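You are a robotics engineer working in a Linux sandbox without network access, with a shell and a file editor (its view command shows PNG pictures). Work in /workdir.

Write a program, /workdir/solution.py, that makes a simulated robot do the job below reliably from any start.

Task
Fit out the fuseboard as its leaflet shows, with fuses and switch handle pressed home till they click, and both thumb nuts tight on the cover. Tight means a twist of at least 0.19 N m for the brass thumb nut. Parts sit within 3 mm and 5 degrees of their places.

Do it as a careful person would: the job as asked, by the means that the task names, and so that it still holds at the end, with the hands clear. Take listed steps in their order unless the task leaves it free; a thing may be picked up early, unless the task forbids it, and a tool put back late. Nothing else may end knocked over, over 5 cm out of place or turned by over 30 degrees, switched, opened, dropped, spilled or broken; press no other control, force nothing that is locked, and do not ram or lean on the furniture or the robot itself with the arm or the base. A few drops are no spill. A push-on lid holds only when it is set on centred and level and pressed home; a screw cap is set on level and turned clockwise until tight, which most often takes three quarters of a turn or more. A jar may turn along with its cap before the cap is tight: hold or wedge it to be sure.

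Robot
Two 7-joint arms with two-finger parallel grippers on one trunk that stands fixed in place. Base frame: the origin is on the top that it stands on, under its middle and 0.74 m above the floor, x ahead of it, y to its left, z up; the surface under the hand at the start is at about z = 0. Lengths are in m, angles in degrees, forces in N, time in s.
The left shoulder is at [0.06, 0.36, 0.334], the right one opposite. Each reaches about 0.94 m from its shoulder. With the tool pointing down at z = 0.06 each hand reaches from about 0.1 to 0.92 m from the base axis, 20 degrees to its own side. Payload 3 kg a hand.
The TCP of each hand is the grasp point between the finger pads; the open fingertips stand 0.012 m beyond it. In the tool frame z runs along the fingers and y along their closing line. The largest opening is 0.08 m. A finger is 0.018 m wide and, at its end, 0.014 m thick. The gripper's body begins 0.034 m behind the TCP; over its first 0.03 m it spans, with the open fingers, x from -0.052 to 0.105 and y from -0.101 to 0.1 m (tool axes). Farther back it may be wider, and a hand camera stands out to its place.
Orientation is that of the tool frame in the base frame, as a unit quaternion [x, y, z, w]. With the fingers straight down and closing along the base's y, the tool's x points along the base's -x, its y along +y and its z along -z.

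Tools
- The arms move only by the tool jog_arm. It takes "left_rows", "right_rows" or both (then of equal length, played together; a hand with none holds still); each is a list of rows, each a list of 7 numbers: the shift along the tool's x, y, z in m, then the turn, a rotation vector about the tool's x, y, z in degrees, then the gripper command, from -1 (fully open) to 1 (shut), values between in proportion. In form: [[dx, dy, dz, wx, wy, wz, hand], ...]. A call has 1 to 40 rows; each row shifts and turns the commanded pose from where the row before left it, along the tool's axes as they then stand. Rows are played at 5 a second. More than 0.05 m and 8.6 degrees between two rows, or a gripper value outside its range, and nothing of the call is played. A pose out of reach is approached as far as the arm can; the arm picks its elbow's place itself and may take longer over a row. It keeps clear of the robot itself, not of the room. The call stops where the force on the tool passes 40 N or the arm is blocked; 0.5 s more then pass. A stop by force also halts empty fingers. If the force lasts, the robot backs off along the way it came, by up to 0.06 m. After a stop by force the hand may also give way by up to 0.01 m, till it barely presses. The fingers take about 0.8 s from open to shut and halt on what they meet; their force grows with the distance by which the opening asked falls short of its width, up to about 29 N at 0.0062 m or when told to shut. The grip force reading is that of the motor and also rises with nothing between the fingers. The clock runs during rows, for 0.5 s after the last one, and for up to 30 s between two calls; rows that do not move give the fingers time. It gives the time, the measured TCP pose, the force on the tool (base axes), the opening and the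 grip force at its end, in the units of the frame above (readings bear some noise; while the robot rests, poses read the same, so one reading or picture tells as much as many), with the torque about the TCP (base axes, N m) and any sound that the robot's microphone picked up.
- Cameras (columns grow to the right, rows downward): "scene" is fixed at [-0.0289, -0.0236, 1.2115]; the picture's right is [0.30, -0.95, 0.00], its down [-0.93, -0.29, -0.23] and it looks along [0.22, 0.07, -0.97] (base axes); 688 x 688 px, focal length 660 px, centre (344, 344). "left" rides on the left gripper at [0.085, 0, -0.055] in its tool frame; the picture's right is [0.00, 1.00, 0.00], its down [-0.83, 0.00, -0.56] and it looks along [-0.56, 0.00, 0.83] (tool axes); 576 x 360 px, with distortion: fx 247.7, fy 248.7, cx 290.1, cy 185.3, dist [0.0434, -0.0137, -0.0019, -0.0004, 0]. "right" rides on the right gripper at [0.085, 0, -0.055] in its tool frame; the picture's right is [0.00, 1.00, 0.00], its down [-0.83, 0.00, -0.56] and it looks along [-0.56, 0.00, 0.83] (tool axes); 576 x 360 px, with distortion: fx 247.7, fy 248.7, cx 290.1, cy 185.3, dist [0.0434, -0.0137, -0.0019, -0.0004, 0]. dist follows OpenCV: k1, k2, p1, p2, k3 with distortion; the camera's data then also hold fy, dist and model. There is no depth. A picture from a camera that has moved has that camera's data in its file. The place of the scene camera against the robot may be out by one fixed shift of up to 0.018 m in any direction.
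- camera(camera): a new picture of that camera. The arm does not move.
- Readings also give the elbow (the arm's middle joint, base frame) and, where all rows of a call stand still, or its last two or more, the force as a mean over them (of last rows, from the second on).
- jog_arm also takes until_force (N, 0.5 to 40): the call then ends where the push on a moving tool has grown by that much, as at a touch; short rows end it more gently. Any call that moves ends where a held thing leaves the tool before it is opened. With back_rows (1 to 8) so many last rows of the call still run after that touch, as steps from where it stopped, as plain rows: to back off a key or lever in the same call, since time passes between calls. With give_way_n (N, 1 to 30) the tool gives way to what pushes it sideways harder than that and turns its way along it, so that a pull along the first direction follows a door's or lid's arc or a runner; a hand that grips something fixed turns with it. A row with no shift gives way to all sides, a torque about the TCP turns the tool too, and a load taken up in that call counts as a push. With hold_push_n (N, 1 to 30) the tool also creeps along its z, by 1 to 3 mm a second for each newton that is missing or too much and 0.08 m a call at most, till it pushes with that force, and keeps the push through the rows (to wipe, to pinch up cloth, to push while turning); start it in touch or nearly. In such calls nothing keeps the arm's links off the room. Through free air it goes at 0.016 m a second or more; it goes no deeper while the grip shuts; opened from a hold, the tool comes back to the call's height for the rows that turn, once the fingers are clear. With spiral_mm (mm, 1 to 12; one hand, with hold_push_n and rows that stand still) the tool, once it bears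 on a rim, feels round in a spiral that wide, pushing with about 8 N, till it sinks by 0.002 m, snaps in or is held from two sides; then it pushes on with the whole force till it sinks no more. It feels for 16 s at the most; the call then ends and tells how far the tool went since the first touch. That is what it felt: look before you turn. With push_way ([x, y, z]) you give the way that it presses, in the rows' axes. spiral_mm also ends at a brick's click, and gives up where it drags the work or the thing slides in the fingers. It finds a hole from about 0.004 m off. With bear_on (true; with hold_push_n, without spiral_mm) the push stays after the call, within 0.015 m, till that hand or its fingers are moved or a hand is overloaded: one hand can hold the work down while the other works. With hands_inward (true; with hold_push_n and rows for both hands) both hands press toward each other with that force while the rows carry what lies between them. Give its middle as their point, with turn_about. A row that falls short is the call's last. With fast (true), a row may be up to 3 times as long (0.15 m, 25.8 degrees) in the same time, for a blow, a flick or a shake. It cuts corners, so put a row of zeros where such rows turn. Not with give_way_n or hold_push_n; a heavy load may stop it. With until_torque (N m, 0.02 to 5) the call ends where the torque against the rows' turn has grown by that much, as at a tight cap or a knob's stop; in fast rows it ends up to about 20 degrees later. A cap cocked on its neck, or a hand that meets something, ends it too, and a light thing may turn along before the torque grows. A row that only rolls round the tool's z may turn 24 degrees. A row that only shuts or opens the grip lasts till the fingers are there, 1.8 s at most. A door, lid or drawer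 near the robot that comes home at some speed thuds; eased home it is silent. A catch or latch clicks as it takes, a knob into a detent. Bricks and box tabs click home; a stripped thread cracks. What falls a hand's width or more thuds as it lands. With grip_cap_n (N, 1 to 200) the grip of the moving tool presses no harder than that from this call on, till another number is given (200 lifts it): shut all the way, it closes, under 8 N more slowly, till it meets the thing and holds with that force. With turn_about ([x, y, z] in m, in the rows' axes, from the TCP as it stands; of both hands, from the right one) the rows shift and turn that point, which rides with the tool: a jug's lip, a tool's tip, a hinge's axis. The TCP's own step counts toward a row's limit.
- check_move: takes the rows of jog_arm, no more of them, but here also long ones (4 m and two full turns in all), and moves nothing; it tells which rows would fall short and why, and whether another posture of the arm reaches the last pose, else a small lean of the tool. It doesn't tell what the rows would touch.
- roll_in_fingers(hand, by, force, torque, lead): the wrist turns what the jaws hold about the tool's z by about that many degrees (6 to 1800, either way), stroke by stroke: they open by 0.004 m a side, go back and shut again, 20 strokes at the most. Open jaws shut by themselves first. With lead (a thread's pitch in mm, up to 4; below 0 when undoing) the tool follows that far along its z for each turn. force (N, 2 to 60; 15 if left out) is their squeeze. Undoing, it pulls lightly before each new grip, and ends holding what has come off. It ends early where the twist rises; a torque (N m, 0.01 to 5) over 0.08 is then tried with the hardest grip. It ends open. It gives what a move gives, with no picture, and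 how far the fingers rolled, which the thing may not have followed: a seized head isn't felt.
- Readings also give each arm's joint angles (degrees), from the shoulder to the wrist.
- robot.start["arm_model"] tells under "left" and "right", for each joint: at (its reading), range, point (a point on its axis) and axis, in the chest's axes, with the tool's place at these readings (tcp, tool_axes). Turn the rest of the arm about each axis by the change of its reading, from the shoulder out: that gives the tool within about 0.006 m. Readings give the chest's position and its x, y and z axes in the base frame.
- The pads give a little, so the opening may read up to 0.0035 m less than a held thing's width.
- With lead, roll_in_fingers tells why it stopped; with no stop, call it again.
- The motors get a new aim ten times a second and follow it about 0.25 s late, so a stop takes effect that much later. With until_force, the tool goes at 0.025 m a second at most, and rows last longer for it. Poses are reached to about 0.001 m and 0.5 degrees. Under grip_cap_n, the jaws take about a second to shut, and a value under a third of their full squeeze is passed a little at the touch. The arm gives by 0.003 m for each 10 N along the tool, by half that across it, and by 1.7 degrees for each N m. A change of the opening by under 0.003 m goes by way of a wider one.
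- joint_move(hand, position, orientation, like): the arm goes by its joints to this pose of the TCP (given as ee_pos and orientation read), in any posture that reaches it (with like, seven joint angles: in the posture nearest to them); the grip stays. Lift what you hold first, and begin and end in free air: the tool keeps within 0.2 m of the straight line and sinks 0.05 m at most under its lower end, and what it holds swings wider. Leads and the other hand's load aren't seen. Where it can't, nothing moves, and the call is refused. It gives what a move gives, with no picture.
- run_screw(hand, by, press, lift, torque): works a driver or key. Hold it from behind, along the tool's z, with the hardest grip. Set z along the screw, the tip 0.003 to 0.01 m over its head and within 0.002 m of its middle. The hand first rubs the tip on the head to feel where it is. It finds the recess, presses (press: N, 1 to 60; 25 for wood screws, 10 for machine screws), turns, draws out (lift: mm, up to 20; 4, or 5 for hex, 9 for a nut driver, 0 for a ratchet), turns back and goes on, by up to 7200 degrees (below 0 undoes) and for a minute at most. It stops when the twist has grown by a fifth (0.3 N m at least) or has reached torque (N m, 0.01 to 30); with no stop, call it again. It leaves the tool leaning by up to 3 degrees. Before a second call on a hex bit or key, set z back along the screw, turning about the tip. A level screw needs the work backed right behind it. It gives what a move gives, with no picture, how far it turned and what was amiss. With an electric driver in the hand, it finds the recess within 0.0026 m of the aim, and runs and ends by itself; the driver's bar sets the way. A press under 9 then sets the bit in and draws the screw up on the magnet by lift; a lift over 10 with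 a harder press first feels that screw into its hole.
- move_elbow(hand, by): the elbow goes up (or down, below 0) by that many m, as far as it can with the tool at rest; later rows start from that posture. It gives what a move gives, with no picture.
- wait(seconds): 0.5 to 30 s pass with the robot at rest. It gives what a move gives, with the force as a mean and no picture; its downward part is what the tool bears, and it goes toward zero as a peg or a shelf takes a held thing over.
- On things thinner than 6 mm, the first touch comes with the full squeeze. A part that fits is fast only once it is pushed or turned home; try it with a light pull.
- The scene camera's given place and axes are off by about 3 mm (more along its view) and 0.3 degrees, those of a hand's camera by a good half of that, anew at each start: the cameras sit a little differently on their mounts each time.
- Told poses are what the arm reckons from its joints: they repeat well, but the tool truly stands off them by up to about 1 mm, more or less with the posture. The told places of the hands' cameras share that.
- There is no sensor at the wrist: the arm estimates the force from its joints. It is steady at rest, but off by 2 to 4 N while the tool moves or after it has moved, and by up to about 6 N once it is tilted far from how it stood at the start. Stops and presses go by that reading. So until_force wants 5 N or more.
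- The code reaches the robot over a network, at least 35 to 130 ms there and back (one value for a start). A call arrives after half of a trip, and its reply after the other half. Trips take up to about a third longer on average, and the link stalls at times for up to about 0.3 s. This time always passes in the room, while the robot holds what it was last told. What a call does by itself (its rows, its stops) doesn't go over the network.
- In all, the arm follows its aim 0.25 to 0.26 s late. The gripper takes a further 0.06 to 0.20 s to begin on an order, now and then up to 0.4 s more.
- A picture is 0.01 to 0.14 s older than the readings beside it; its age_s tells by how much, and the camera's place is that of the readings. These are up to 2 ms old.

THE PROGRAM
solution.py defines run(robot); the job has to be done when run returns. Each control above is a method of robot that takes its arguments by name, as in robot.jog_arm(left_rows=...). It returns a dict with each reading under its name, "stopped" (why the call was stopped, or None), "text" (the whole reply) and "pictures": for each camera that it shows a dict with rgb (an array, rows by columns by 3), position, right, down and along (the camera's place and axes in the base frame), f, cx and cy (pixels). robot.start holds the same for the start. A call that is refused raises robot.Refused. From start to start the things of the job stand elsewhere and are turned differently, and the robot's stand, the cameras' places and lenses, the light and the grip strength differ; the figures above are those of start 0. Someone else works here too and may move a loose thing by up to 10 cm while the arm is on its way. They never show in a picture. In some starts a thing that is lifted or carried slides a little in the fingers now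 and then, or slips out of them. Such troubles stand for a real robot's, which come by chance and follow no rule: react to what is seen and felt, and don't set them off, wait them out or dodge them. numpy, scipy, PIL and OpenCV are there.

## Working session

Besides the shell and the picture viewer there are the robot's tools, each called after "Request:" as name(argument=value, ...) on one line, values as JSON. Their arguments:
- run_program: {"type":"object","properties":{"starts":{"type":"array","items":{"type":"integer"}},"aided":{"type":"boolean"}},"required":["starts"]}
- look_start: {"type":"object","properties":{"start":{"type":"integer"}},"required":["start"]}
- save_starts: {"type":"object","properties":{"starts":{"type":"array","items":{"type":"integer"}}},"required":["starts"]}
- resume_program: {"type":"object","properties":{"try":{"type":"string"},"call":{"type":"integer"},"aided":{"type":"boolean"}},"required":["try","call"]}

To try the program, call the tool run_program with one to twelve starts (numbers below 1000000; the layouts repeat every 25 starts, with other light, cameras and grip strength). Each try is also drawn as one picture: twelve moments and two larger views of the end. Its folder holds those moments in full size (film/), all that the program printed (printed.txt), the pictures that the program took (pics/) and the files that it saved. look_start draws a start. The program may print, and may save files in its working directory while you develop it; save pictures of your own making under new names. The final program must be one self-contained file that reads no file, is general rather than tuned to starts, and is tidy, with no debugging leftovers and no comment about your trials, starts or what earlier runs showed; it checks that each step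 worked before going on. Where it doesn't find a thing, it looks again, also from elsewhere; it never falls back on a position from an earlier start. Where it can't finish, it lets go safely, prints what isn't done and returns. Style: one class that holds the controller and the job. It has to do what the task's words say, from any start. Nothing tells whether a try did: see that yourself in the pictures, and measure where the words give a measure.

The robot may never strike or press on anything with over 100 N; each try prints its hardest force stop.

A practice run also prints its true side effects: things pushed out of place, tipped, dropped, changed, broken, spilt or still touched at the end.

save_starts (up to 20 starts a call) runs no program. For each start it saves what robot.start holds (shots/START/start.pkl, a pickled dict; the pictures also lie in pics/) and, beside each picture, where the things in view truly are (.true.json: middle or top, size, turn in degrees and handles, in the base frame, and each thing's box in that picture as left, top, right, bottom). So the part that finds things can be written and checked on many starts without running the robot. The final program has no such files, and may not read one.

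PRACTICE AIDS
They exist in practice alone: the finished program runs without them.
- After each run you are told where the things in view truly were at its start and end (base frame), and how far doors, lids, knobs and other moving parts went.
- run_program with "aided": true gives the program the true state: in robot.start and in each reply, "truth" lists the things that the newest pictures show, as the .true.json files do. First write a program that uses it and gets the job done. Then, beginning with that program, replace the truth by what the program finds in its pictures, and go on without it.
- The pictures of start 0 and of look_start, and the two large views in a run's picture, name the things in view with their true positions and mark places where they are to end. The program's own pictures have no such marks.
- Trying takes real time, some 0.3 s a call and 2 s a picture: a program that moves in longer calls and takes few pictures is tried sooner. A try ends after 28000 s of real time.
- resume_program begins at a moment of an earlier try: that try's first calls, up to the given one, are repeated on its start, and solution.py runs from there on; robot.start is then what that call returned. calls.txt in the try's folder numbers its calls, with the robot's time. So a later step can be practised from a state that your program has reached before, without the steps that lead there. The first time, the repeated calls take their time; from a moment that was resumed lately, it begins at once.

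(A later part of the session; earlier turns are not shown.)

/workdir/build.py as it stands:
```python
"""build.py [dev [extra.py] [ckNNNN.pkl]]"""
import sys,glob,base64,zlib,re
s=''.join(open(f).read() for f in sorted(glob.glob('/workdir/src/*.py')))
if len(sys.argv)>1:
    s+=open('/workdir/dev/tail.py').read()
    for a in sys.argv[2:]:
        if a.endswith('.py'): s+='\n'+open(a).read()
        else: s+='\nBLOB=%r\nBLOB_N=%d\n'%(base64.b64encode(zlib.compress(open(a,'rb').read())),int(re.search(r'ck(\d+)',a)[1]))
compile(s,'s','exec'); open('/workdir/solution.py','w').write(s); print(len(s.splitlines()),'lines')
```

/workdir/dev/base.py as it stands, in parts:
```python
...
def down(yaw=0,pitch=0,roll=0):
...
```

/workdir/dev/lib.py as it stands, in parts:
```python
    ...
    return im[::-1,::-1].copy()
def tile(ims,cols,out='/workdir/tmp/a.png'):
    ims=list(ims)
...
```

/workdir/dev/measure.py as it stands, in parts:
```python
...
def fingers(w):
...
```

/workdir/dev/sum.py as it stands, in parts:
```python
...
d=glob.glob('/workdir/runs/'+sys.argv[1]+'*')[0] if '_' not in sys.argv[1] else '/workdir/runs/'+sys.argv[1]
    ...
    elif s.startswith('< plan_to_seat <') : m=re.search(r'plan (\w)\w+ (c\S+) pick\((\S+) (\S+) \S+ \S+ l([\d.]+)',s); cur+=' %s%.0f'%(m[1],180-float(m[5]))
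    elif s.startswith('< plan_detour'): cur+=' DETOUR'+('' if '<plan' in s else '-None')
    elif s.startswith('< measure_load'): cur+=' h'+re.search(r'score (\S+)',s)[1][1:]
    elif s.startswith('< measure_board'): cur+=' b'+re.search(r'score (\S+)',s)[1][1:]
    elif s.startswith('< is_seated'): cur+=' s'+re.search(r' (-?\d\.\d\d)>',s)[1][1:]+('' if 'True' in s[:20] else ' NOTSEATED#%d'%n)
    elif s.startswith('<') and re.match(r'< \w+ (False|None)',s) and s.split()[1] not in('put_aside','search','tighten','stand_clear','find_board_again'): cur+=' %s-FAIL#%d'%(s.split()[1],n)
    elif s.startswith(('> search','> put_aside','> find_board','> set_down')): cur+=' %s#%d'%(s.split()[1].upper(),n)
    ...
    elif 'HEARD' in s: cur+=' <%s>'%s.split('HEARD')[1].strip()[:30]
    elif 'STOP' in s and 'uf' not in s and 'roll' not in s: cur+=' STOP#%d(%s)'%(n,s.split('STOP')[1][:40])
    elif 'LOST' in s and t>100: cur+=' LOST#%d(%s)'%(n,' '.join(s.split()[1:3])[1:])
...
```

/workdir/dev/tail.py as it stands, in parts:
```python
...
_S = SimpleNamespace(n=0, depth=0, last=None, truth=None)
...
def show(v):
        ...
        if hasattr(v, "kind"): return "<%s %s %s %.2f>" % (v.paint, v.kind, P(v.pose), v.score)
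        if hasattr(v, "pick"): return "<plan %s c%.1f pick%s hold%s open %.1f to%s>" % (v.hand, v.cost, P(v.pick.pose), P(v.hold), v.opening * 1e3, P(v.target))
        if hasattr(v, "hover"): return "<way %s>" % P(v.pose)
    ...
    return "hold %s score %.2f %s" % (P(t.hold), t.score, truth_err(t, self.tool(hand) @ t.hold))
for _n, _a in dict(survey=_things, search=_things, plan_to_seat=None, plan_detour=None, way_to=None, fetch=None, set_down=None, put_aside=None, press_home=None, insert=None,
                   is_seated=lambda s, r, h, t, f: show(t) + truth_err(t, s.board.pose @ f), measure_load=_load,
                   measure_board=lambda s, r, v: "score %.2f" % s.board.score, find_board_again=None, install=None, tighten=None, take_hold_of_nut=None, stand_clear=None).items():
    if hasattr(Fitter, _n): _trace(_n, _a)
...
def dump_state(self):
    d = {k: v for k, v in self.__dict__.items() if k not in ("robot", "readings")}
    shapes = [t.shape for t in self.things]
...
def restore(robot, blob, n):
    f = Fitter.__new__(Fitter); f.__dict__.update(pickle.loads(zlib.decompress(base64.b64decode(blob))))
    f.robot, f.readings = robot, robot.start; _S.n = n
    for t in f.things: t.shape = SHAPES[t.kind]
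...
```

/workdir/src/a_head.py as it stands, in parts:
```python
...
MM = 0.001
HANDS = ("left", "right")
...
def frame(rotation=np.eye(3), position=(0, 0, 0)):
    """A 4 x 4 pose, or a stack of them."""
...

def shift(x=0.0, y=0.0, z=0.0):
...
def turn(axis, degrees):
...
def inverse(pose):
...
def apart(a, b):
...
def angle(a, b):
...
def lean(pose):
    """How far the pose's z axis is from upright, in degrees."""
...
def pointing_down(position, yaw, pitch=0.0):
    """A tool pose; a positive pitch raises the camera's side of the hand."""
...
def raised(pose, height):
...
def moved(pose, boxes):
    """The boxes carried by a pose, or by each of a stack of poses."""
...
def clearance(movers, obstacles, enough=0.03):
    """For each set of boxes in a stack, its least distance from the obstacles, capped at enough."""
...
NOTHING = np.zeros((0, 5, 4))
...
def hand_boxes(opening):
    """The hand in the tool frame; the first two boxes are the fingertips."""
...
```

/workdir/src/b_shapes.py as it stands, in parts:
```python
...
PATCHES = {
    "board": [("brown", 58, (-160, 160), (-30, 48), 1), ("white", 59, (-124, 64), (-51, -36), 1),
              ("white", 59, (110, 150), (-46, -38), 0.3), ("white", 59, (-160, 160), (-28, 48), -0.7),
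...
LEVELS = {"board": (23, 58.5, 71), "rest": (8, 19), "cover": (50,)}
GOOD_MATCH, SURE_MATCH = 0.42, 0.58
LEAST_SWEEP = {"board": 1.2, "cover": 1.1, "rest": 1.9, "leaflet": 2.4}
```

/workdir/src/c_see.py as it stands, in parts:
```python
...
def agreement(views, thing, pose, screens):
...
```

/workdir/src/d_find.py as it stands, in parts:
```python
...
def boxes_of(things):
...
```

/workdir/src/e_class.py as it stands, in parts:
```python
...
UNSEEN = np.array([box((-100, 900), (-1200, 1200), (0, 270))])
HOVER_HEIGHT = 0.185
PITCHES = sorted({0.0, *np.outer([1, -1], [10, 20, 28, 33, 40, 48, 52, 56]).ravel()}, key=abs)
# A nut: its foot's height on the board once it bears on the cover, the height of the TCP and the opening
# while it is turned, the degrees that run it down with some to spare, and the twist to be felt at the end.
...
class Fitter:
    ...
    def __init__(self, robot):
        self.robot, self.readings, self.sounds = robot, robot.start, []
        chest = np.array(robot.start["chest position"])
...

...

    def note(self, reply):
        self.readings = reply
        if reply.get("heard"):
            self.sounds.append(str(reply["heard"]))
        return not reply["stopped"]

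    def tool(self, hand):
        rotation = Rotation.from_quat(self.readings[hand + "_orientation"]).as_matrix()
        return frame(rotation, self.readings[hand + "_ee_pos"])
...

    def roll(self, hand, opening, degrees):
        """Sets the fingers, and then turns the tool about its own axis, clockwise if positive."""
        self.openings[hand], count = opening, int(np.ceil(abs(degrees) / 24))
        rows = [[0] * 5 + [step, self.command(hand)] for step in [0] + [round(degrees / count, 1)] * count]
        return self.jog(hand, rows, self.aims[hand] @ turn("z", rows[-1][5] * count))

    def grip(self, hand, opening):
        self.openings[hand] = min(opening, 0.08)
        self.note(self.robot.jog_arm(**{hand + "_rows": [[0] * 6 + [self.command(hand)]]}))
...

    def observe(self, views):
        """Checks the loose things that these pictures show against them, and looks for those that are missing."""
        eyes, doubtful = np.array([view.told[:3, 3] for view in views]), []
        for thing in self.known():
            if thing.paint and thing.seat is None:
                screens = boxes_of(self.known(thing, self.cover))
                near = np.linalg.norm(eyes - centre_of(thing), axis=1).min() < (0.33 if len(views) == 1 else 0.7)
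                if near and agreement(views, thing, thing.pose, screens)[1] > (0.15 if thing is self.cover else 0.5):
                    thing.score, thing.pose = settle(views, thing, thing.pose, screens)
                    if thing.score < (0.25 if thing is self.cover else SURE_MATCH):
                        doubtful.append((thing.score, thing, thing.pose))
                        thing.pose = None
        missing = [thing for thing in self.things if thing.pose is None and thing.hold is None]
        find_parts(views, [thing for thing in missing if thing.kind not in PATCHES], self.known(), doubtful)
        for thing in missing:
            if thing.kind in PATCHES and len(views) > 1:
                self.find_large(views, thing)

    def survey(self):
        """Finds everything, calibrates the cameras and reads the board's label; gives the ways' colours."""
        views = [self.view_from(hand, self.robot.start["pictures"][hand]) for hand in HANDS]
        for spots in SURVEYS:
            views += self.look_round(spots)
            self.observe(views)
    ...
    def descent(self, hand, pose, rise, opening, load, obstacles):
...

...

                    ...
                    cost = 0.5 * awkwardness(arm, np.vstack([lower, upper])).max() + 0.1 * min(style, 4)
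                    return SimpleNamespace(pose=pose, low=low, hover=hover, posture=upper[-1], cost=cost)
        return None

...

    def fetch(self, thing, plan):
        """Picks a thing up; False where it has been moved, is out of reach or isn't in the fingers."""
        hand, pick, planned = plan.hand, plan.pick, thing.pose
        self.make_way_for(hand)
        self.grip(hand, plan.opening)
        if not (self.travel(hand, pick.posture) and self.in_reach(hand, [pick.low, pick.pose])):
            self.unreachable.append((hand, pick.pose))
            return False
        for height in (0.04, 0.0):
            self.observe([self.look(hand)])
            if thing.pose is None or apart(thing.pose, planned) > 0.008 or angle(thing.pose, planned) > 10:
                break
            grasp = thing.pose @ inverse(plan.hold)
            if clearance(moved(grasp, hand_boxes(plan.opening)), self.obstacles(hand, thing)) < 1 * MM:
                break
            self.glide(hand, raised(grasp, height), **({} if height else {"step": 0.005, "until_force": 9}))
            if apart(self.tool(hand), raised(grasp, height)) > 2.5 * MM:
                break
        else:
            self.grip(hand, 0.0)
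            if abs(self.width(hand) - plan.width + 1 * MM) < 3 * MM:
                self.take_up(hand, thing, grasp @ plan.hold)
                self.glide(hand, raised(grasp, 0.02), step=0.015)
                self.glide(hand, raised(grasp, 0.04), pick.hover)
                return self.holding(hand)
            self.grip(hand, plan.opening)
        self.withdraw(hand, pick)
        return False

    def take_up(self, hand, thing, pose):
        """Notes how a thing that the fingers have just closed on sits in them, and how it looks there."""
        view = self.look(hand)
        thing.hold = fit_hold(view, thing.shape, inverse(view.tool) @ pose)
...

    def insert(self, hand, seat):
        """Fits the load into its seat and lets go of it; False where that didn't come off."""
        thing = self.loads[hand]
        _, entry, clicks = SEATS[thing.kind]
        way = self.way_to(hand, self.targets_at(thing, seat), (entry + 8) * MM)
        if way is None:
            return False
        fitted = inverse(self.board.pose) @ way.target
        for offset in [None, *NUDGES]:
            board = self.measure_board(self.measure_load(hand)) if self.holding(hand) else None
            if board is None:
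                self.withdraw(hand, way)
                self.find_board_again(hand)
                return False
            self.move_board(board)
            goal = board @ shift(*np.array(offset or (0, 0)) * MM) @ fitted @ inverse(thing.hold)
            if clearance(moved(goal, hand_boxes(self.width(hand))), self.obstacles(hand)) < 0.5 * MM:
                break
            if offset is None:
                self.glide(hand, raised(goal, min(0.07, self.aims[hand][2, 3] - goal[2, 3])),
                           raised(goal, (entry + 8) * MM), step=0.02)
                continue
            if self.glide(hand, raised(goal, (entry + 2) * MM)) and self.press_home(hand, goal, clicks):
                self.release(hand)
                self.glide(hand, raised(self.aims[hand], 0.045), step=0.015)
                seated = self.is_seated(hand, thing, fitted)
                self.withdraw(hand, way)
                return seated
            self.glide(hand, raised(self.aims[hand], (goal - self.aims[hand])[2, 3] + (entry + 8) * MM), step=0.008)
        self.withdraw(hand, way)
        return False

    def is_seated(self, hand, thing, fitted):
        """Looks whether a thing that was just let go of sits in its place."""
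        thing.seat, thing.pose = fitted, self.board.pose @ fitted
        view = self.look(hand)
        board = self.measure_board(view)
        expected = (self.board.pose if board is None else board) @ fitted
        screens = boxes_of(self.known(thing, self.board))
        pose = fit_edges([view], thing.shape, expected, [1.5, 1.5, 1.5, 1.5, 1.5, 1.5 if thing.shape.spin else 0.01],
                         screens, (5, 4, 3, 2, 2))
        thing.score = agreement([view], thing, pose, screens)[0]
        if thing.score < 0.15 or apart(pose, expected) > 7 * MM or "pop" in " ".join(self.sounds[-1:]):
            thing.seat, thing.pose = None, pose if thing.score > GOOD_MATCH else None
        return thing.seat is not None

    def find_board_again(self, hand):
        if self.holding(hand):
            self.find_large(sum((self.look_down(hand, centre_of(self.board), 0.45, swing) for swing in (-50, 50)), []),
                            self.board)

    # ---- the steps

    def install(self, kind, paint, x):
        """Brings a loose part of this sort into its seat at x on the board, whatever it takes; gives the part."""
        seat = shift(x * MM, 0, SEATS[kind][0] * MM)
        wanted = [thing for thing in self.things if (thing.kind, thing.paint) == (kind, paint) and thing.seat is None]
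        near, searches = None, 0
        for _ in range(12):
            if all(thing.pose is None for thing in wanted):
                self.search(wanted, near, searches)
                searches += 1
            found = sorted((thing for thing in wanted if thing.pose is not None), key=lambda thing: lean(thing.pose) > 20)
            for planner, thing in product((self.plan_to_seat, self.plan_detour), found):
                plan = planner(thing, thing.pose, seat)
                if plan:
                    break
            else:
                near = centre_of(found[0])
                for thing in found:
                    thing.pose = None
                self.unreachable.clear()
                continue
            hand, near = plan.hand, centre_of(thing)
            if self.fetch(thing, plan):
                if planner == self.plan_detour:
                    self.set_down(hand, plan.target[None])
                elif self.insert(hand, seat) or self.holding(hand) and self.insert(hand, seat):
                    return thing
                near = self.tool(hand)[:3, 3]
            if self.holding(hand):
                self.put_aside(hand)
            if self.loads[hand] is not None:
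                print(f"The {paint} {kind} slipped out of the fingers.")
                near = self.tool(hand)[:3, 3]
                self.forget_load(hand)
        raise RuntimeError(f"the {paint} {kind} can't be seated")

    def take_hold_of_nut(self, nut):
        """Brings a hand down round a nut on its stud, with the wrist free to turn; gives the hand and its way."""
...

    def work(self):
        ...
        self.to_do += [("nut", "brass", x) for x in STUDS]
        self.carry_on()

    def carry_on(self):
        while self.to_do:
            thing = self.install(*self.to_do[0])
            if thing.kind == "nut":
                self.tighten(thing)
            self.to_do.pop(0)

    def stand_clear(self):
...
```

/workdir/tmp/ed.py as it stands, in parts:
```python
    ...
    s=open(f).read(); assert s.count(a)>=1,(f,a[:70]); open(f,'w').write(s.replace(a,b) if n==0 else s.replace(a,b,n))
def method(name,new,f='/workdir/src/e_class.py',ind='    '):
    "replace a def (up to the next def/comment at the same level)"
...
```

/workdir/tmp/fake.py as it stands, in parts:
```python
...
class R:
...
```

```bash
cd /workdir; grep -h "^ *ST" runs/016_start0/log.txt | sed 's/^ *//' | cut -c1-100 | awk '/---/{printf "\n%s ", $0; next} {sub("ST ",""); printf "| %s ", $0}' | cut -c1-260 | head -17; python dev/sum.py 016_start0 208 240 170
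```

```text
ST --- carrier (0, 0) | free at [-0.4  0.3 10.1] dF [0.2 2.1 0.2]  | z6 at [-0.5  0.4  8.1] dF [1.1 0.2 5.2]  | z5 at [-0.7  0.5  6.7] dF [ 0.4 -0.   5.9]  | z4 at [-0.5  0.5  6.7] dF [-1.5  1.8  5.6]  | z3 at [-0.6  0.5  6.3] dF [-1.1  2.4  6.9]  
ST --- carrier (1, 0) | free at [ 0.7  0.3 10.4] dF [-1.2  0.3  0.8]  | z6 at [0.7 0.  8. ] dF [-0.7  2.6  1.8]  | z5 at [0.6 0.1 7.6] dF [-0.2  2.3  2.9]  | z4 at [0.3 0.1 6.4] dF [-1.2  2.9  3.5]  | z3 at [0.3 0.1 5.9] dF [-0.8  2.8  4.7]  
ST --- carrier (-1, 0) | free at [-0.5  0.4 10.2] dF [-0.8  1.9  0.8]  | z6 at [-1.6  0.4  7.9] dF [-0.1 -0.3  3.1]  | z5 at [-1.6  0.2  7. ] dF [-0.6  0.8  4.2]  | z4 at [-1.6  0.3  6.9] dF [ 2.6 -0.5  7.5]  | z3 at [-1.6  0.3  6.9] dF [ 2.7 -0.4  7.5]  
ST --- carrier (1.7, 0) | free at [1.6 0.7 9.5] dF [ 0.5 -0.5 -0.1]  | z6 at [1.6 0.1 7. ] dF [-2.6  1.1  2. ]  | z5 at [1.3 0.1 6.5] dF [-0.9  1.5  4.3]  | z4 at [1.3 0.1 6.5] dF [-0.9  1.5  4.7]  | z3 at [1.2 0.3 6.4] dF [-1.2  3.   6. ]  
ST --- carrier (-1.7, 0) | free at [-1.9  0.   9.5] dF [-0.7  1.9  0.7]  | z6 at [-1.8  0.3  6.9] dF [0.7 0.6 1.9]  | z5 at [-1.8  0.3  6.9] dF [0.8 0.7 3.1]  | z4 at [-1.8  0.3  6.9] dF [2.  0.9 5.2]  | z3 at [-1.8  0.3  6.8] dF [2.8 0.9 7.1]  
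ST --- carrier (2.5, 0) | free at [ 2.5  0.2 10.1] dF [-1.7  1.9  0.6]  | z6 at [ 1.8 -0.   7.2] dF [-0.8  0.3  1.4]  | z5 at [1.5 0.4 6.7] dF [0.6 1.3 3.4]  | z4 at [1.5 0.3 6.7] dF [0.1 1.6 4.3]  | z3 at [1.4 0.3 6.5] dF [0.5 1.3 5. ]  
ST --- carrier (-2.5, 0) | free at [-2.6  0.1  9.7] dF [-1.   1.2  0.2]  | z6 at [-2.8 -0.1  7.9] dF [1.7 0.8 2.3]  | z5 at [-2.9 -0.   7.9] dF [2.5 0.7 5.1]  | z4 at [-3.  -0.1  7.9] dF [3.1 0.3 7.3]  | z3 at [-3.3 -0.2  7.9] dF [4.  0.4 8.8]  
ST --- carrier (3.5, 0) | free at [ 3.4  0.1 10. ] dF [0.8 0.7 0.3]  | z6 at [3.  0.1 8.2] dF [-0.1  0.4  5.6]  | z5 at [2.5 0.  8.2] dF [1.  1.1 7.2]  | z4 at [ 2.5 -0.   8.1] dF [1.  2.4 9.4]  | z3 at [ 2.5 -0.   8.1] dF [ 0.4  1.2 11.2]  
ST --- carrier (0, 1) | free at [-0.1  0.7 10.1] dF [0.3 0.5 0. ]  | z6 at [-0.1  0.8  7.8] dF [-0.9  0.1  3.8]  | z5 at [-0.4  0.7  7.4] dF [-0.2 -0.5  5.1]  | z4 at [-0.5  0.8  6.1] dF [0.  0.  4.4]  | z3 at [-0.5  0.8  5.6] dF [-0.3 -0.2  5.3]  
ST --- carrier (0, -1) | free at [ 0.  -0.2 10.3] dF [-0.2  2.2  1.4]  | z6 at [-0.3 -0.2  8. ] dF [0.8 1.6 2.4]  | z5 at [-0.3 -0.1  6.4] dF [0.5 2.6 3.6]  | z4 at [-0.5 -0.2  6. ] dF [1.6 3.3 4. ]  | z3 at [-0.4 -0.1  5.8] dF [0.9 2.5 6. ]  
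ST --- carrier (0, 1.7) | free at [-0.2  0.7  9.9] dF [-0.4 -1.1  1.2]  | z6 at [-0.6  0.5  8.1] dF [-1.3  0.2  3. ]  | z5 at [-0.6  0.5  8. ] dF [-1.4  0.4  3.2]  | z4 at [-0.4  0.8  6.3] dF [-1.2  1.2  3.3]  | z3 at [-0.4  0.8  5.8] dF [-1.3  1.3  5. ]  
ST --- carrier (0, -1.7) | free at [-0.  -2.1  9.1] dF [0.7 1.6 1. ]  | z6 at [-0.1 -2.   7.9] dF [2.  0.2 5.9]  | z5 at [-0.3 -2.   7.9] dF [2.5 0.3 8. ]  | z4 at [-0.3 -2.   7.9] dF [ 2.1 -1.8 10.5]  | z3 at [-0.4 -1.8  7.8] dF [ 2.3 -1.9 11.3]  
ST --- carrier (0, 2.5) | free at [-0.2  2.7 10. ] dF [-2.4  0.2  0.5]  | z6 at [-0.1  2.7  8.9] dF [2.1 0.7 3.1]  | z5 at [-0.4  2.6  8.8] dF [2.4 0.7 6.5]  | z4 at [-0.9  2.5  9. ] dF [3.1 0.6 8.8]  | z3 at [-1.   2.6  8.9] dF [ 3.3  0.1 10.1]  
ST --- carrier (0, -2.5) | free at [ 0.  -2.1  9.5] dF [-1.8  1.7 -0.3]  | z6 at [-0.3 -2.1  8.7] dF [ 3.  -0.1  5. ]  | z5 at [-0.6 -2.1  8.7] dF [ 3.3 -0.2  6.1]  | z4 at [-1.  -2.3  8.6] dF [3.6 0.1 7.8]  | z3 at [-1.1 -2.4  8.6] dF [ 3.1  2.1 10.6]  
ST --- carrier (1.7, 1.7) | free at [1.  1.8 9.8] dF [-1.1  0.5 -1.6]  | z6 at [1.4 0.9 7.8] dF [-0.2 -2.   4.9]  | z5 at [1.2 0.8 7.4] dF [-0.5 -1.3  4.9]  | z4 at [1.  0.6 7.2] dF [ 2.3 -0.6  6.8]  | z3 at [0.9 0.7 6.6] dF [ 2.4 -0.7  9.4]  
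ST --- handle (0, 0) | free at [-0.1  0.7 10.2] dF [ 2.4  0.1 -0.3]  | z6 at [-0.4  0.5  6.3] dF [-1.2  0.2  0. ]  | z5 at [-0.2  0.1  5.3] dF [-3.2  1.   0.5]  | z4 at [-0.2  0.1  4. ] dF [-2.4  0.9  1.1]  | sounds ['snap'] 
#208 t296 r 1  (284.5 158.1 113.8 y-121.4 l179.6) F [3.0 -0.9 0.4] Tz -0.1 w40.4
> press_home right (284.0 158.0 100.4 y-121.4 l179.8) True
#209 t298 r 6 uf14 (284.5 158.4 106.4 y-121.4 l179.7) F [3.1 -1.4 6.7] Tz 0.02 w40.4
#210 t299 r 1  (284.5 158.4 106.4 y-121.4 l179.7) F [3.0 -1.9 7.5] Tz 0.05 w40.4
#211 t300 r 1  (284.6 158.4 106.0 y-121.4 l179.7) F [2.8 -4.2 12.8] Tz -0.03 w40.4
#212 t300 r 2  (284.6 158.5 105.9 y-121.4 l179.8) F [2.0 -5.8 16.8] Tz -0.1 w40.4
#213 t301 r 1  (284.5 158.4 105.8 y-121.4 l179.8) F [0.9 -7.2 19.6] Tz -0.13 w40.4
< press_home False
#214 t302 r 3  (283.9 158.0 120.0 y-121.4 l179.6) F [1.2 0.4 0.0] Tz 0.16 w40.4
< measure_load <ns>  hold (-0.1 -0.0 37.7 y-180.0 l179.8) score 0.87 TRUE err [-0.2  0.  -0.3] yaw -121.0 tilt 0 z [0.082 0.121]
< measure_board (243.5 91.5 -1.1 y-121.4 l0.1)  score 0.68
#216 t304 r 1  (284.2 157.7 113.8 y-121.4 l179.6) F [1.5 -1.2 -0.1] Tz 0.09 w40.4
> press_home right (284.2 158.1 100.3 y-121.4 l179.8) True
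#217 t305 r 5 uf14 (284.7 158.3 106.5 y-121.4 l179.6) F [-0.3 -1.1 6.2] Tz -0.02 w40.4
#218 t306 r 1  (284.7 158.3 106.3 y-121.5 l179.7) F [1.8 -0.9 6.7] Tz -0.09 w40.4
#219 t307 r 2  (284.7 158.4 106.0 y-121.4 l179.7) F [1.5 -4.4 12.1] Tz -0.02 w40.4
#220 t308 r 2  (284.7 158.6 105.9 y-121.4 l179.7) F [-1.9 -6.6 16.7] Tz -0.05 w40.4
#221 t309 r 1  (284.7 158.6 105.8 y-121.5 l179.7) F [0.0 -6.9 19.1] Tz -0.04 w40.4
< press_home False
#222 t310 r 3  (284.6 158.0 119.4 y-121.4 l179.6) F [1.5 1.1 -1.4] Tz -0.1 w40.4
< measure_load <ns>  hold (-0.1 -0.0 37.7 y-180.0 l179.8) score 0.86 TRUE err [0.5 0.  0.1] yaw -121.0 tilt 0 z [0.082 0.121]
< measure_board (243.4 91.5 -0.9 y-121.4 l0.0)  score 0.68
#224 t311 r 1  (283.8 157.3 113.6 y-121.4 l179.6) F [0.6 -0.9 -0.5] Tz 0.0 w40.4
> press_home right (283.5 157.1 100.5 y-121.4 l179.8) True
#225 t313 r 5 uf14 (284.2 157.4 106.7 y-121.4 l179.7) F [2.2 -0.2 5.6] Tz 0.32 w40.4
#226 t314 r 1  (284.2 157.4 106.6 y-121.4 l179.7) F [1.9 -0.5 6.8] Tz 0.25 w40.4
#227 t314 r 1  (284.3 157.9 105.7 y-121.4 l179.7) F [2.4 -2.1 10.7] Tz 0.13 w40.4
#228 t315 r 2  (284.6 157.9 104.6 y-121.4 l179.7) F [0.7 -2.3 14.0] Tz 0.26 w40.4
#229 t316 r 2  (284.5 158.1 101.6 y-121.4 l179.6) F [2.0 -0.4 10.9] Tz 0.06 w40.4 HEARD snap
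< press_home True
#230 t317 r 1  (284.5 158.1 101.5 y-121.4 l179.6) F [1.9 0.2 2.2] Tz 0.15 w40.4
#231 t318 r 1  (284.5 158.1 101.5 y-121.4 l179.6) F [1.3 0.3 1.3] Tz 0.05 w52.4
#232 t320 r 4  (284.2 157.9 146.6 y-121.4 l179.6) F [1.9 -1.4 -0.2] Tz 0.02 w52.4
> is_seated right <blue carrier None 0.86> (-78.0 0.0 63.7 y180.0 l0.0)
< measure_board (243.4 91.7 -0.5 y-121.5 l0.1)  score 0.65
< is_seated True  <blue carrier (284.0 158.1 63.7 y58.6 l0.0) 0.86>TRUE err [0.  0.1 0.1] yaw -121.0 tilt 0 z [0.064 0.103]
#234 t321 r 3  (284.4 158.3 185.2 y-121.4 l179.6) F [1.9 -0.3 -0.3] Tz 0.06 w52.4
< insert True 2.3s
< install <blue carrier (284.0 158.1 63.7 y58.6 l0.0) 0.86> 24.2s
CHECKPOINT 234
> install handle orange 130
< plan_to_seat <plan left c2.1 pick(222.4 -220.6 22.6 y142.0 l160.0) hold(-7.0 0.0 21.4 y-0.0 l160.0) open 27.0 to(175.6 -19.4 70.5 y58.6 l0.0)> 1.5s
> fetch <orange handle (221.8 -220.1 0.2 y142.0 l0.0) 0.75> <plan left c2.1 pick(222.4 -220.6 22.6 y142.0 l160.0) hold(-7.0 0.0 21.4 y-0.0 l160.0) open 27.0 to(175.6 -19.
#235 t325 joint r   (554.2 -421.0 288.8 y-168.6 l179.8) F [1.5 1.1 0.9] Tz 0.13 w52.4
#236 t328 joint r   (127.5 -766.5 360.9 y144.7 l179.8) F [1.5 -1.5 1.5] Tz -0.06 w52.4
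#237 t329 l 1  (128.1 765.7 360.5 y-144.5 l179.9) F [0.7 -1.5 -0.3] Tz 0.01 w27.0
#238 t332 joint l   (646.2 387.4 327.8 y178.9 l170.5) F [0.6 -2.2 0.0] Tz -0.04 w27.0
REFUSED joint_move it found no way there; nothing moved
TRAVEL FAILED left [70. 49.  1. 65. 10. 84. 31.] from [ -8.  12.   4. 102.   4.  74.  -6.]
< fetch False
< plan_to_seat <plan left c1.8 pick(221.2 -219.6 22.6 y-38.0 l160.0) hold(-7.0 0.0 21.4 y180.0 l160.0) open 27.0 to(175.6 -19.4 70.5 y-121.4 l0.0)> 1.4s
> fetch <orange handle (221.8 -220.1 0.2 y142.0 l0.0) 0.75> <plan left c1.8 pick(221.2 -219.6 22.6 y-38.0 l160.0) hold(-7.0 0.0 21.4 y180.0 l160.0) open 27.0 to(175.6 -19
#239 t334 l 1  (645.9 388.5 328.0 y178.3 l170.4) F [0.5 -2.2 -0.1] Tz -0.06 w27.0
#240 t338 joint l   (204.5 -207.1 184.6 y-37.9 l159.9) F [0.2 -1.1 0.6] Tz -0.12 w27.0
```

```bash
cd /workdir; cp -r src tmp/src_bak2; cat > tmp/e20.py <<'EOF'
import sys; sys.path.insert(0,'/workdir/tmp')
from ed import *
E='e_class.py'
sub(E,"self.robot, self.readings, self.sounds = robot, robot.start, []","self.robot, self.readings, self.clicked = robot, robot.start, False")
method('note','''
    def note(self, reply):
        """Keeps a reply's readings, and whether a part has clicked home and not popped out again since."""
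        self.readings = reply
        for sound in str(reply.get("heard")).replace(",", " ").split():
            self.clicked = {"snap": True, "pop": False}.get(sound, self.clicked)
        return not reply["stopped"]
''')
method('roll','''
    def roll(self, hand, opening, degrees):
        """Sets the fingers, turns the tool about its own axis (clockwise if positive) and lets it come to rest."""
        self.openings[hand], count = opening, int(np.ceil(abs(degrees) / 24))
        steps = [0] + [round(degrees / count, 1)] * count + [0, 0]
        rows = [[0] * 5 + [step, self.command(hand)] for step in steps]
        return self.jog(hand, rows, self.aims[hand] @ turn("z", sum(steps)))
''')
sub(E,"return SimpleNamespace(pose=pose, low=low, hover=hover, posture=upper[-1], cost=cost)",
 "return SimpleNamespace(pose=pose, low=low, hover=hover, posture=upper[-1], lowest=lower[0], cost=cost)")
method('observe','''
    def observe(self, views):
        """Checks the loose things that these pictures show against them, and looks for those that are missing."""
        eyes, doubtful, faint = np.array([view.told[:3, 3] for view in views]), [], []
        for thing in self.known():
            if thing.paint and thing.seat is None:
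                screens, before = boxes_of(self.known(thing, self.cover)), thing.pose
                near = np.linalg.norm(eyes - centre_of(thing), axis=1).min() < (0.33 if len(views) == 1 else 0.7)
                if near and agreement(views, thing, thing.pose, screens)[1] > (0.15 if thing is self.cover else 0.5):
                    thing.score, thing.pose = settle(views, thing, thing.pose, screens)
                    if thing.score < (FAINT_MATCH if thing is self.cover else SURE_MATCH):
                        doubtful.append((thing.score, thing, thing.pose))
                        faint += [(thing, before)] * (thing.score > FAINT_MATCH)
                        thing.pose = None
        missing = [thing for thing in self.things if thing.pose is None and thing.hold is None]
        find_parts(views, [thing for thing in missing if thing.kind not in PATCHES], self.known(), doubtful)
        for thing, before in faint:
            if thing.pose is None and clearance(moved(before, thing.shape.boxes), boxes_of(self.known())) > -8 * MM:
                thing.pose = before
        for thing in missing:
            if thing.kind in PATCHES and len(views) > 1:
                self.find_large(views, thing)
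''')
sub(E,"faint += [(thing, before)] * (thing.score > FAINT_MATCH)","faint += [(thing, before)] if thing.score > FAINT_MATCH else []")
sub('b_shapes.py',"GOOD_MATCH, SURE_MATCH = 0.42, 0.58","FAINT_MATCH, GOOD_MATCH, SURE_MATCH = 0.24, 0.42, 0.58")
method('fetch','''
    def fetch(self, thing, plan):
        """Picks a thing up; False where it has been moved, is out of reach or isn't in the fingers."""
        hand, pick, planned = plan.hand, plan.pick, thing.pose
        self.make_way_for(hand)
        self.grip(hand, plan.opening)
        if not (self.travel(hand, pick.posture) and self.in_reach(hand, [pick.low, pick.pose])):
            self.unreachable.append((hand, pick.pose))
            return False
        for height in (0.04, 0.0):
            self.observe([self.look(hand)])
            if thing.pose is None or apart(thing.pose, planned) > 0.008 or angle(thing.pose, planned) > 10:
                break
            grasp = thing.pose @ inverse(planned) @ pick.pose
            if clearance(moved(grasp, hand_boxes(plan.opening)), boxes_of(self.known(thing))) < 1 * MM:
                break
            self.glide(hand, raised(grasp, height), **({} if height else {"step": 0.005, "until_force": 9}))
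            if apart(self.tool(hand), raised(grasp, height)) > 2.5 * MM:
                self.unreachable.append((hand, pick.pose))
                break
        else:
            self.grip(hand, 0.0)
            if plan.width - 4 * MM < self.width(hand) < plan.width + 2 * MM:
                self.take_up(hand, thing, grasp @ plan.hold)
                self.glide(hand, raised(grasp, 0.02), step=0.015)
                self.glide(hand, raised(grasp, 0.04), pick.hover)
                return self.holding(hand)
            self.grip(hand, plan.opening)
            thing.pose = None
        self.withdraw(hand, pick)
        return False
''')
method('press_home','''
    def feel_for_seat(self, hand, force):
        """Lets the robot feel round with the load till it sinks, and then push it down with this force."""
        self.note(self.robot.jog_arm(**{hand + "_rows": [[0] * 6 + [self.command(hand)]] * 3}, hold_push_n=force,
                                     spiral_mm=3, push_way=(-self.tool(hand)[2, :3]).tolist()))
        self.aims[hand] = self.tool(hand)

    def press_home(self, hand, goal, clicks):
        """Lowers the load into its seat, where the tool is at the goal; True once it is home."""
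        def offset():
            return ((self.tool(hand) - goal) @ hold)[:3, 3]

        def is_home():
            return self.clicked if clicks else offset()[2] < 1.5 * MM and np.linalg.norm(offset()) < 3.5 * MM

        hold, self.clicked = self.loads[hand].hold, False
        self.glide(hand, raised(goal, -1.5 * MM), step=0.003, until_force=7)
        if self.holding(hand) and not is_home() and offset()[2] > (4.5 if clicks else 2.5) * MM:
            self.feel_for_seat(hand, 18 if clicks else 9)
        for force in (13, 19, 25, 28) if clicks else (10,):
            if self.holding(hand) and not is_home() and np.linalg.norm(offset()) < 6 * MM:
                self.glide(hand, shift(*offset()) @ raised(goal, -force * GIVE), step=0.002)
        return self.holding(hand) and is_home()
''')
method('insert','''
    def insert(self, hand, seat):
        """Fits the load into its seat and lets go of it; False where that didn't come off."""
        thing = self.loads[hand]
        _, entry, clicks = SEATS[thing.kind]
        way = self.way_to(hand, self.targets_at(thing, seat), (entry + 8) * MM)
        if way is None:
            return False
        fitted = inverse(self.board.pose) @ way.target
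        for attempt in range(5):
            if not self.holding(hand):
                break
            board = self.measure_board(self.measure_load(hand))
            if board is None:
                self.withdraw(hand, way)
                self.find_board_again(hand)
                return False
            self.move_board(board)
            goal = board @ fitted @ inverse(thing.hold)
            if clearance(moved(goal, hand_boxes(self.width(hand))), boxes_of(self.known())) < 0.5 * MM:
                break
            if attempt == 0:
                self.glide(hand, raised(goal, min(0.07, self.aims[hand][2, 3] - goal[2, 3])),
                           raised(goal, (entry + 8) * MM), step=0.02)
            elif self.glide(hand, raised(goal, (entry + 2) * MM)) and self.press_home(hand, goal, clicks):
                self.release(hand)
                self.glide(hand, raised(self.aims[hand], 0.045), step=0.015)
                seated = self.is_seated(hand, thing, fitted) and (self.clicked or not clicks)
                thing.seat = fitted if seated else None
                self.withdraw(hand, way)
                return seated
            else:
                self.glide(hand, raised(self.aims[hand], (goal - self.aims[hand])[2, 3] + (entry + 8) * MM), step=0.008)
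        self.withdraw(hand, way)
        return False
''')
method('is_seated','''
    def is_seated(self, hand, thing, fitted):
        """Looks whether a thing that was just let go of sits in its place, and notes where it is."""
        view = self.look(hand)
        board = self.measure_board(view)
        expected = (self.board.pose if board is None else board) @ fitted
        screens = boxes_of(self.known(self.board))
        pose = fit_edges([view], thing.shape, expected, [1.5, 1.5, 1.5, 1.5, 1.5, 1.5 if thing.shape.spin else 0.01],
                         screens, (5, 4, 3, 2, 2))
        thing.score = agreement([view], thing, pose, screens)[0]
        seated = thing.score > 0.15 and apart(pose, expected) < 7 * MM
        thing.pose = self.board.pose @ fitted if seated else pose if thing.score > GOOD_MATCH else None
        return seated
''')
method('find_board_again','''
    def find_board_again(self, hand):
        views = sum((self.look_down(hand, centre_of(self.board), 0.45, swing) for swing in (-50, 50)), [])
        if views:
            self.find_large(views, self.board)
''')
method('install','''
    def install(self, kind, paint, x):
        """Brings a loose part of this sort into its seat at x on the board, whatever it takes; gives the part."""
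        seat = shift(x * MM, 0, SEATS[kind][0] * MM)
        wanted = [thing for thing in self.things if (thing.kind, thing.paint) == (kind, paint) and thing.seat is None]
        near, searches, dead_ends = None, 0, 0
        self.unreachable.clear()
        for _ in range(24):
            if all(thing.pose is None for thing in wanted):
                self.search(wanted, near, searches)
                searches += 1
            found = [thing for thing in wanted if thing.pose is not None]
            plan = self.plan_next_move(sorted(found, key=lambda thing: lean(thing.pose) > 20), seat)
            if plan is None:
                near, dead_ends = centre_of(found[0]), dead_ends + 1
                if dead_ends == 3:
                    break
                for thing in found:
                    thing.pose = None
                self.unreachable.clear()
                continue
            hand, thing, near = plan.hand, plan.thing, centre_of(plan.thing)
            if self.fetch(thing, plan):
                if not plan.direct:
                    self.set_down(hand, plan.target[None])
                elif self.insert(hand, seat) or self.holding(hand) and self.insert(hand, seat):
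                    return thing
                near = self.tool(hand)[:3, 3]
            if self.holding(hand):
                self.put_aside(hand)
            if self.loads[hand] is not None:
                print(f"The {paint} {kind} slipped out of the fingers.")
                near = self.tool(hand)[:3, 3]
                self.forget_load(hand)
        raise RuntimeError(f"the {paint} {kind} can't be seated")
''')
method('take_hold_of_nut','''
    def reach_for_nut(self, nut):
        """Brings a hand above a nut on its stud; gives the hand, its way down and how far it can roll each way."""
        ways, swings = [], np.arange(12.0, 109, 12)
        for hand, yaw in product(HANDS, np.arange(0.0, 360, 30)):
            pose, obstacles = pointing_down((*nut.pose[:2, 3], NUT_GRIP), yaw), self.obstacles(hand, nut)
            way = self.descent(hand, pose, 0.03, NUT_OPENING, NOTHING, obstacles)
            if way:
                rolled = way.lowest + np.radians(np.outer(np.outer(swings, [1, -1]), np.arange(7) == 6))
                low, high = self.arms[hand].limits[6] + [0.3, -0.3]
                free = (self.room(hand, rolled, NUT_OPENING, NOTHING, obstacles) > 3 * MM)
                free &= (low < rolled[:, 6]) & (rolled[:, 6] < high)
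                swing = 12 * np.cumprod(free.reshape(-1, 2).all(1)).sum()
                if swing:
                    ways.append((way.cost + 108 / swing + 0.3 * self.is_parked(hand), hand, way, swing))
        for _, hand, way, swing in sorted(ways, key=lambda entry: entry[0]):
            self.make_way_for(hand)
            self.grip(hand, NUT_OPENING)
            sweep_poses = [way.pose @ turn("z", degrees) for degrees in (-swing, 0, swing)]
            if self.travel(hand, way.posture) and self.in_reach(hand, [way.low, way.pose, *sweep_poses]):
                return hand, way, swing
        raise RuntimeError("a thumb nut is out of reach")

    def twist_on_nut(self, hand):
        """The greatest twist that the nut bears in a few short turns, each with a new grip."""
        twists = []
        while len(twists) < 5 and max(twists, default=0) < NUT_TWIST:
            self.roll(hand, 0.0, 6)
            held = self.readings[hand + "_wrist_torque"][2]
            self.grip(hand, NUT_OPENING)
            twists.append(held - self.readings[hand + "_wrist_torque"][2])
        self.roll(hand, NUT_OPENING, -6 * len(twists))
        return max(twists)

    def tighten(self, nut):
        """Runs a nut down its stud with the hardest grip, stroke by stroke; True once it is felt to be tight."""
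        for _ in range(3):
            hand, way, swing = self.reach_for_nut(nut)
            self.glide(hand, way.low)
            board = self.measure_board(self.look(hand))
            if board is not None:
                break
            self.withdraw(hand, way)
            self.find_board_again(hand)
        else:
            raise RuntimeError("the fuseboard can't be made out")
        self.move_board(board)
        middle = frame(way.pose[:3, :3], (*(board @ nut.seat)[:2, 3], NUT_GRIP))
        self.glide(hand, middle, step=0.01, until_force=9)
        tight = False
        for turned in np.arange(1, 1.6 * NUT_TURNS / (2 * swing)) * 2 * swing:
            if not self.roll(hand, NUT_OPENING, -2 * swing if turned > 2 * swing else -swing):
                self.glide(hand, middle @ turn("z", -swing))
            tight = turned > NUT_TURNS + 2 * swing and self.twist_on_nut(hand) >= NUT_TWIST
            if tight:
                break
            self.roll(hand, 0.0, 2 * swing)
            if abs(self.width(hand) - nut.shape.size[0]) > 4 * MM:
                nut.pose = nut.seat = None
                break
        self.grip(hand, NUT_OPENING)
        self.glide(hand, middle)
        self.withdraw(hand, way)
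        if tight:
            nut.seat = shift(*nut.seat[:2, 3], NUT_DOWN)
        return tight
''')
method('carry_on','''
    def carry_on(self):
        for step in list(self.to_do):
            thing = self.install(*step)
            if thing.kind != "nut" or self.tighten(thing) or thing.seat is None and self.tighten(self.install(*step)):
                self.to_do.remove(step)
''')
sub(E,"HOVER_HEIGHT = 0.185","HOVER_HEIGHT = 0.185\n# How far the arm gives under each newton when it presses down.\nGIVE = 0.45 * MM")
T='/workdir/dev/tail.py'
sub(T,"plan_to_seat=None, plan_detour=None,","plan_next_move=None, feel_for_seat=None, twist_on_nut=None,")
sub(T,"take_hold_of_nut=None","reach_for_nut=None")
sub(T,'if k not in ("robot", "readings")}','if k not in ("robot", "readings", "memo")}')
sub(T,"f.robot, f.readings = robot, robot.start; _S.n = n","f.robot, f.readings, f.memo = robot, robot.start, {}; _S.n = n")
sub(T,'return "<plan %s c%.1f pick%s hold%s open %.1f to%s>" % (v.hand,','return "<plan %s c%.1f pick%s hold%s open %.1f to%s>" % (v.hand + ("" if v.direct else "DETOUR"),')
S='/workdir/dev/sum.py'
sub(S,"""elif s.startswith('< plan_to_seat <') : m=re.search(r'plan (\\w)\\w+ (c\\S+) pick\\((\\S+) (\\S+) \\S+ \\S+ l([\\d.]+)',s); cur+=' %s%.0f'%(m[1],180-float(m[5]))""",
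 """elif s.startswith('< plan_next_move <') : m=re.search(r'plan (\\w)\\w+ (c\\S+) pick\\((\\S+) (\\S+) \\S+ \\S+ l([\\d.]+)',s); cur+=' %s%.0f'%(m[1],180-float(m[5]))+'DETOUR'*('DETOUR' in s)""")
sub(S,"    elif s.startswith('< plan_detour'): cur+=' DETOUR'+('' if '<plan' in s else '-None')\n","    elif s.startswith('> feel_for'): cur+=' sp'\n    elif s.startswith('< twist_on'): cur+=' T'+s.split()[2][:4]\n    elif s.startswith('< reach_for_nut'): cur+=' '+s.split()[2][1]+s.split(']')[0].split()[-1]\n    elif s.startswith('< tighten False'): cur+=' NOTTIGHT'\n")
sub(S,"'stand_clear','find_board_again')","'stand_clear','find_board_again','feel_for_seat')")
sub(S,"elif 'STOP' in s and 'uf' not in s and 'roll' not in s:","elif 'STOP' in s and 'uf' not in s and 'it sank' not in s:")
EOF
python tmp/e20.py; grep -n "sounds\|NUDGES\|STROKE" src/*.py
cat > dev/x_mast.py <<'EOF'
def experiment(robot):
    f = Fitter(robot); R = robot._r; out = []
    f.park("right"); f.park("left")
    def probe(hand, poses, tag):
        rows = []; at = f.tool(hand)
        for p in poses:
            m = inverse(at) @ p; rows.append([*m[:3, 3].tolist(), *Rotation.from_matrix(m[:3, :3]).as_rotvec(degrees=True).tolist(), 0.0]); at = p
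        try: t = R.check_move(**{hand + "_rows": rows})["text"]
        except R.Refused as e: t = "REFUSED " + str(e)
        out.append(dict(tag=tag, hand=hand, poses=poses, text=t, q={h: f.posture(h) for h in HANDS}))
    f.unseen = NOTHING
    f.grip("left", 0.04)
    for yaw in (0, -90, 180, 90):
        p = pointing_down((0.33, 0.0, 0.33), yaw)
        q = f.postures_for("left", p, .04, NOTHING, f.obstacles("left"), 0.01); f.travel("left", q[0])
        for z, y in product((0.012, 0.06, 0.185), (0, -0.04, 0.08)):
            probe("left", [pointing_down((x, y, z), yaw) for x in np.arange(0.26, -0.0, -0.0075)], ("x", yaw, z, y))
        for z in (0.012, 0.06):
            probe("left", [shift(x, 0, z) @ turn("y", 30.0) @ pointing_down((0, 0, 0), yaw) for x in np.arange(0.26, -0.0, -0.0075)], ("tilt", yaw, z, 0))
    pickle.dump((out, f.arms), open("probe.pkl", "wb"))
EOF
python build.py dev dev/x_mast.py
```

```text
1836 lines
```

Request:
run_program(starts=[20])

```text
start 20: the program ran to its end; ended at 25 s after 53 calls; force stops 0; side effects: none; picture: runs/020_start20/film.png
truly, at the start (base frame, m): spare fuseboard middle [0.285, -0.05, 0.06], turned -90.0 degrees; red fuse shield middle [0.335, -0.469, 0.008], turned -76.0 degrees; blue fuse shield middle [0.095, -0.041, 0.008], turned 44.0 degrees; white fuse shield middle [0.209, -0.303, 0.008], turned -14.0 degrees; green fuse shield middle [0.316, -0.4, 0.008], turned -174.0 degrees; white fuse shield middle [0.442, -0.094, 0.008], turned -163.0 degrees; yellow fuse shield middle [0.477, -0.184, 0.008], turned -22.0 degrees; clear fuse cover middle [0.343, 0.468, 0.033], turned 178.0 degrees; red fuse carrier middle [0.423, 0.127, 0.02], turned -82.0 degrees; blue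 fuse carrier middle [0.42, -0.006, 0.02], turned -52.0 degrees; white fuse carrier middle [0.096, 0.08, 0.02], turned 128.0 degrees; green fuse carrier middle [0.027, 0.155, 0.02], turned -21.0 degrees; white fuse carrier middle [0.406, 0.258, 0.02], turned -59.0 degrees; yellow fuse carrier middle [0.457, 0.374, 0.02], turned 140.0 degrees; main switch handle middle [0.515, -0.378, 0.012], turned 96.0 degrees; brass thumb nut middle [0.4, -0.378, 0.007], turned 20.0 degrees
truly, at the end (base frame, m): spare fuseboard middle [0.285, -0.05, 0.06], turned -90.0 degrees; red fuse shield middle [0.335, -0.469, 0.008], turned -76.0 degrees; blue fuse shield middle [0.095, -0.041, 0.008], turned 44.0 degrees; white fuse shield middle [0.209, -0.303, 0.008], turned -14.0 degrees; green fuse shield middle [0.316, -0.4, 0.008], turned -174.0 degrees; white fuse shield middle [0.442, -0.094, 0.008], turned -163.0 degrees; yellow fuse shield middle [0.477, -0.184, 0.008], turned -22.0 degrees; clear fuse cover middle [0.343, 0.468, 0.033], turned 178.0 degrees; white fuse carrier middle [0.096, 0.08, 0.02], turned 128.0 degrees; green fuse carrier middle [0.027, 0.155, 0.02], turned -21.0 degrees; main switch handle middle [0.515, -0.378, 0.012], turned 96.0 degrees; brass thumb nut middle [0.4, -0.378, 0.007], turned 20.0 degrees; brass thumb nut middle [0.151, -0.243, 0.007], turned -111.0 degrees; fuseboard leaflet middle [0.626, 0.032, 0.133], turned -91.0 degrees; grooved fuse rest middle [0.245, 0.29, 0.01], turned -90.0 degrees; white pizza box lid flap middle [0.24, -1.002, 0.002], turned to 0.0 degrees (shut 90.0, open 0.0)
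truly, parts that move: white pizza box lid flap turns from 90 (shut) to 0 (open) degrees: 0 at the start, 0 to 0 on the way, 0 at the end
calls 9 clock 24.7 cpu 1
```

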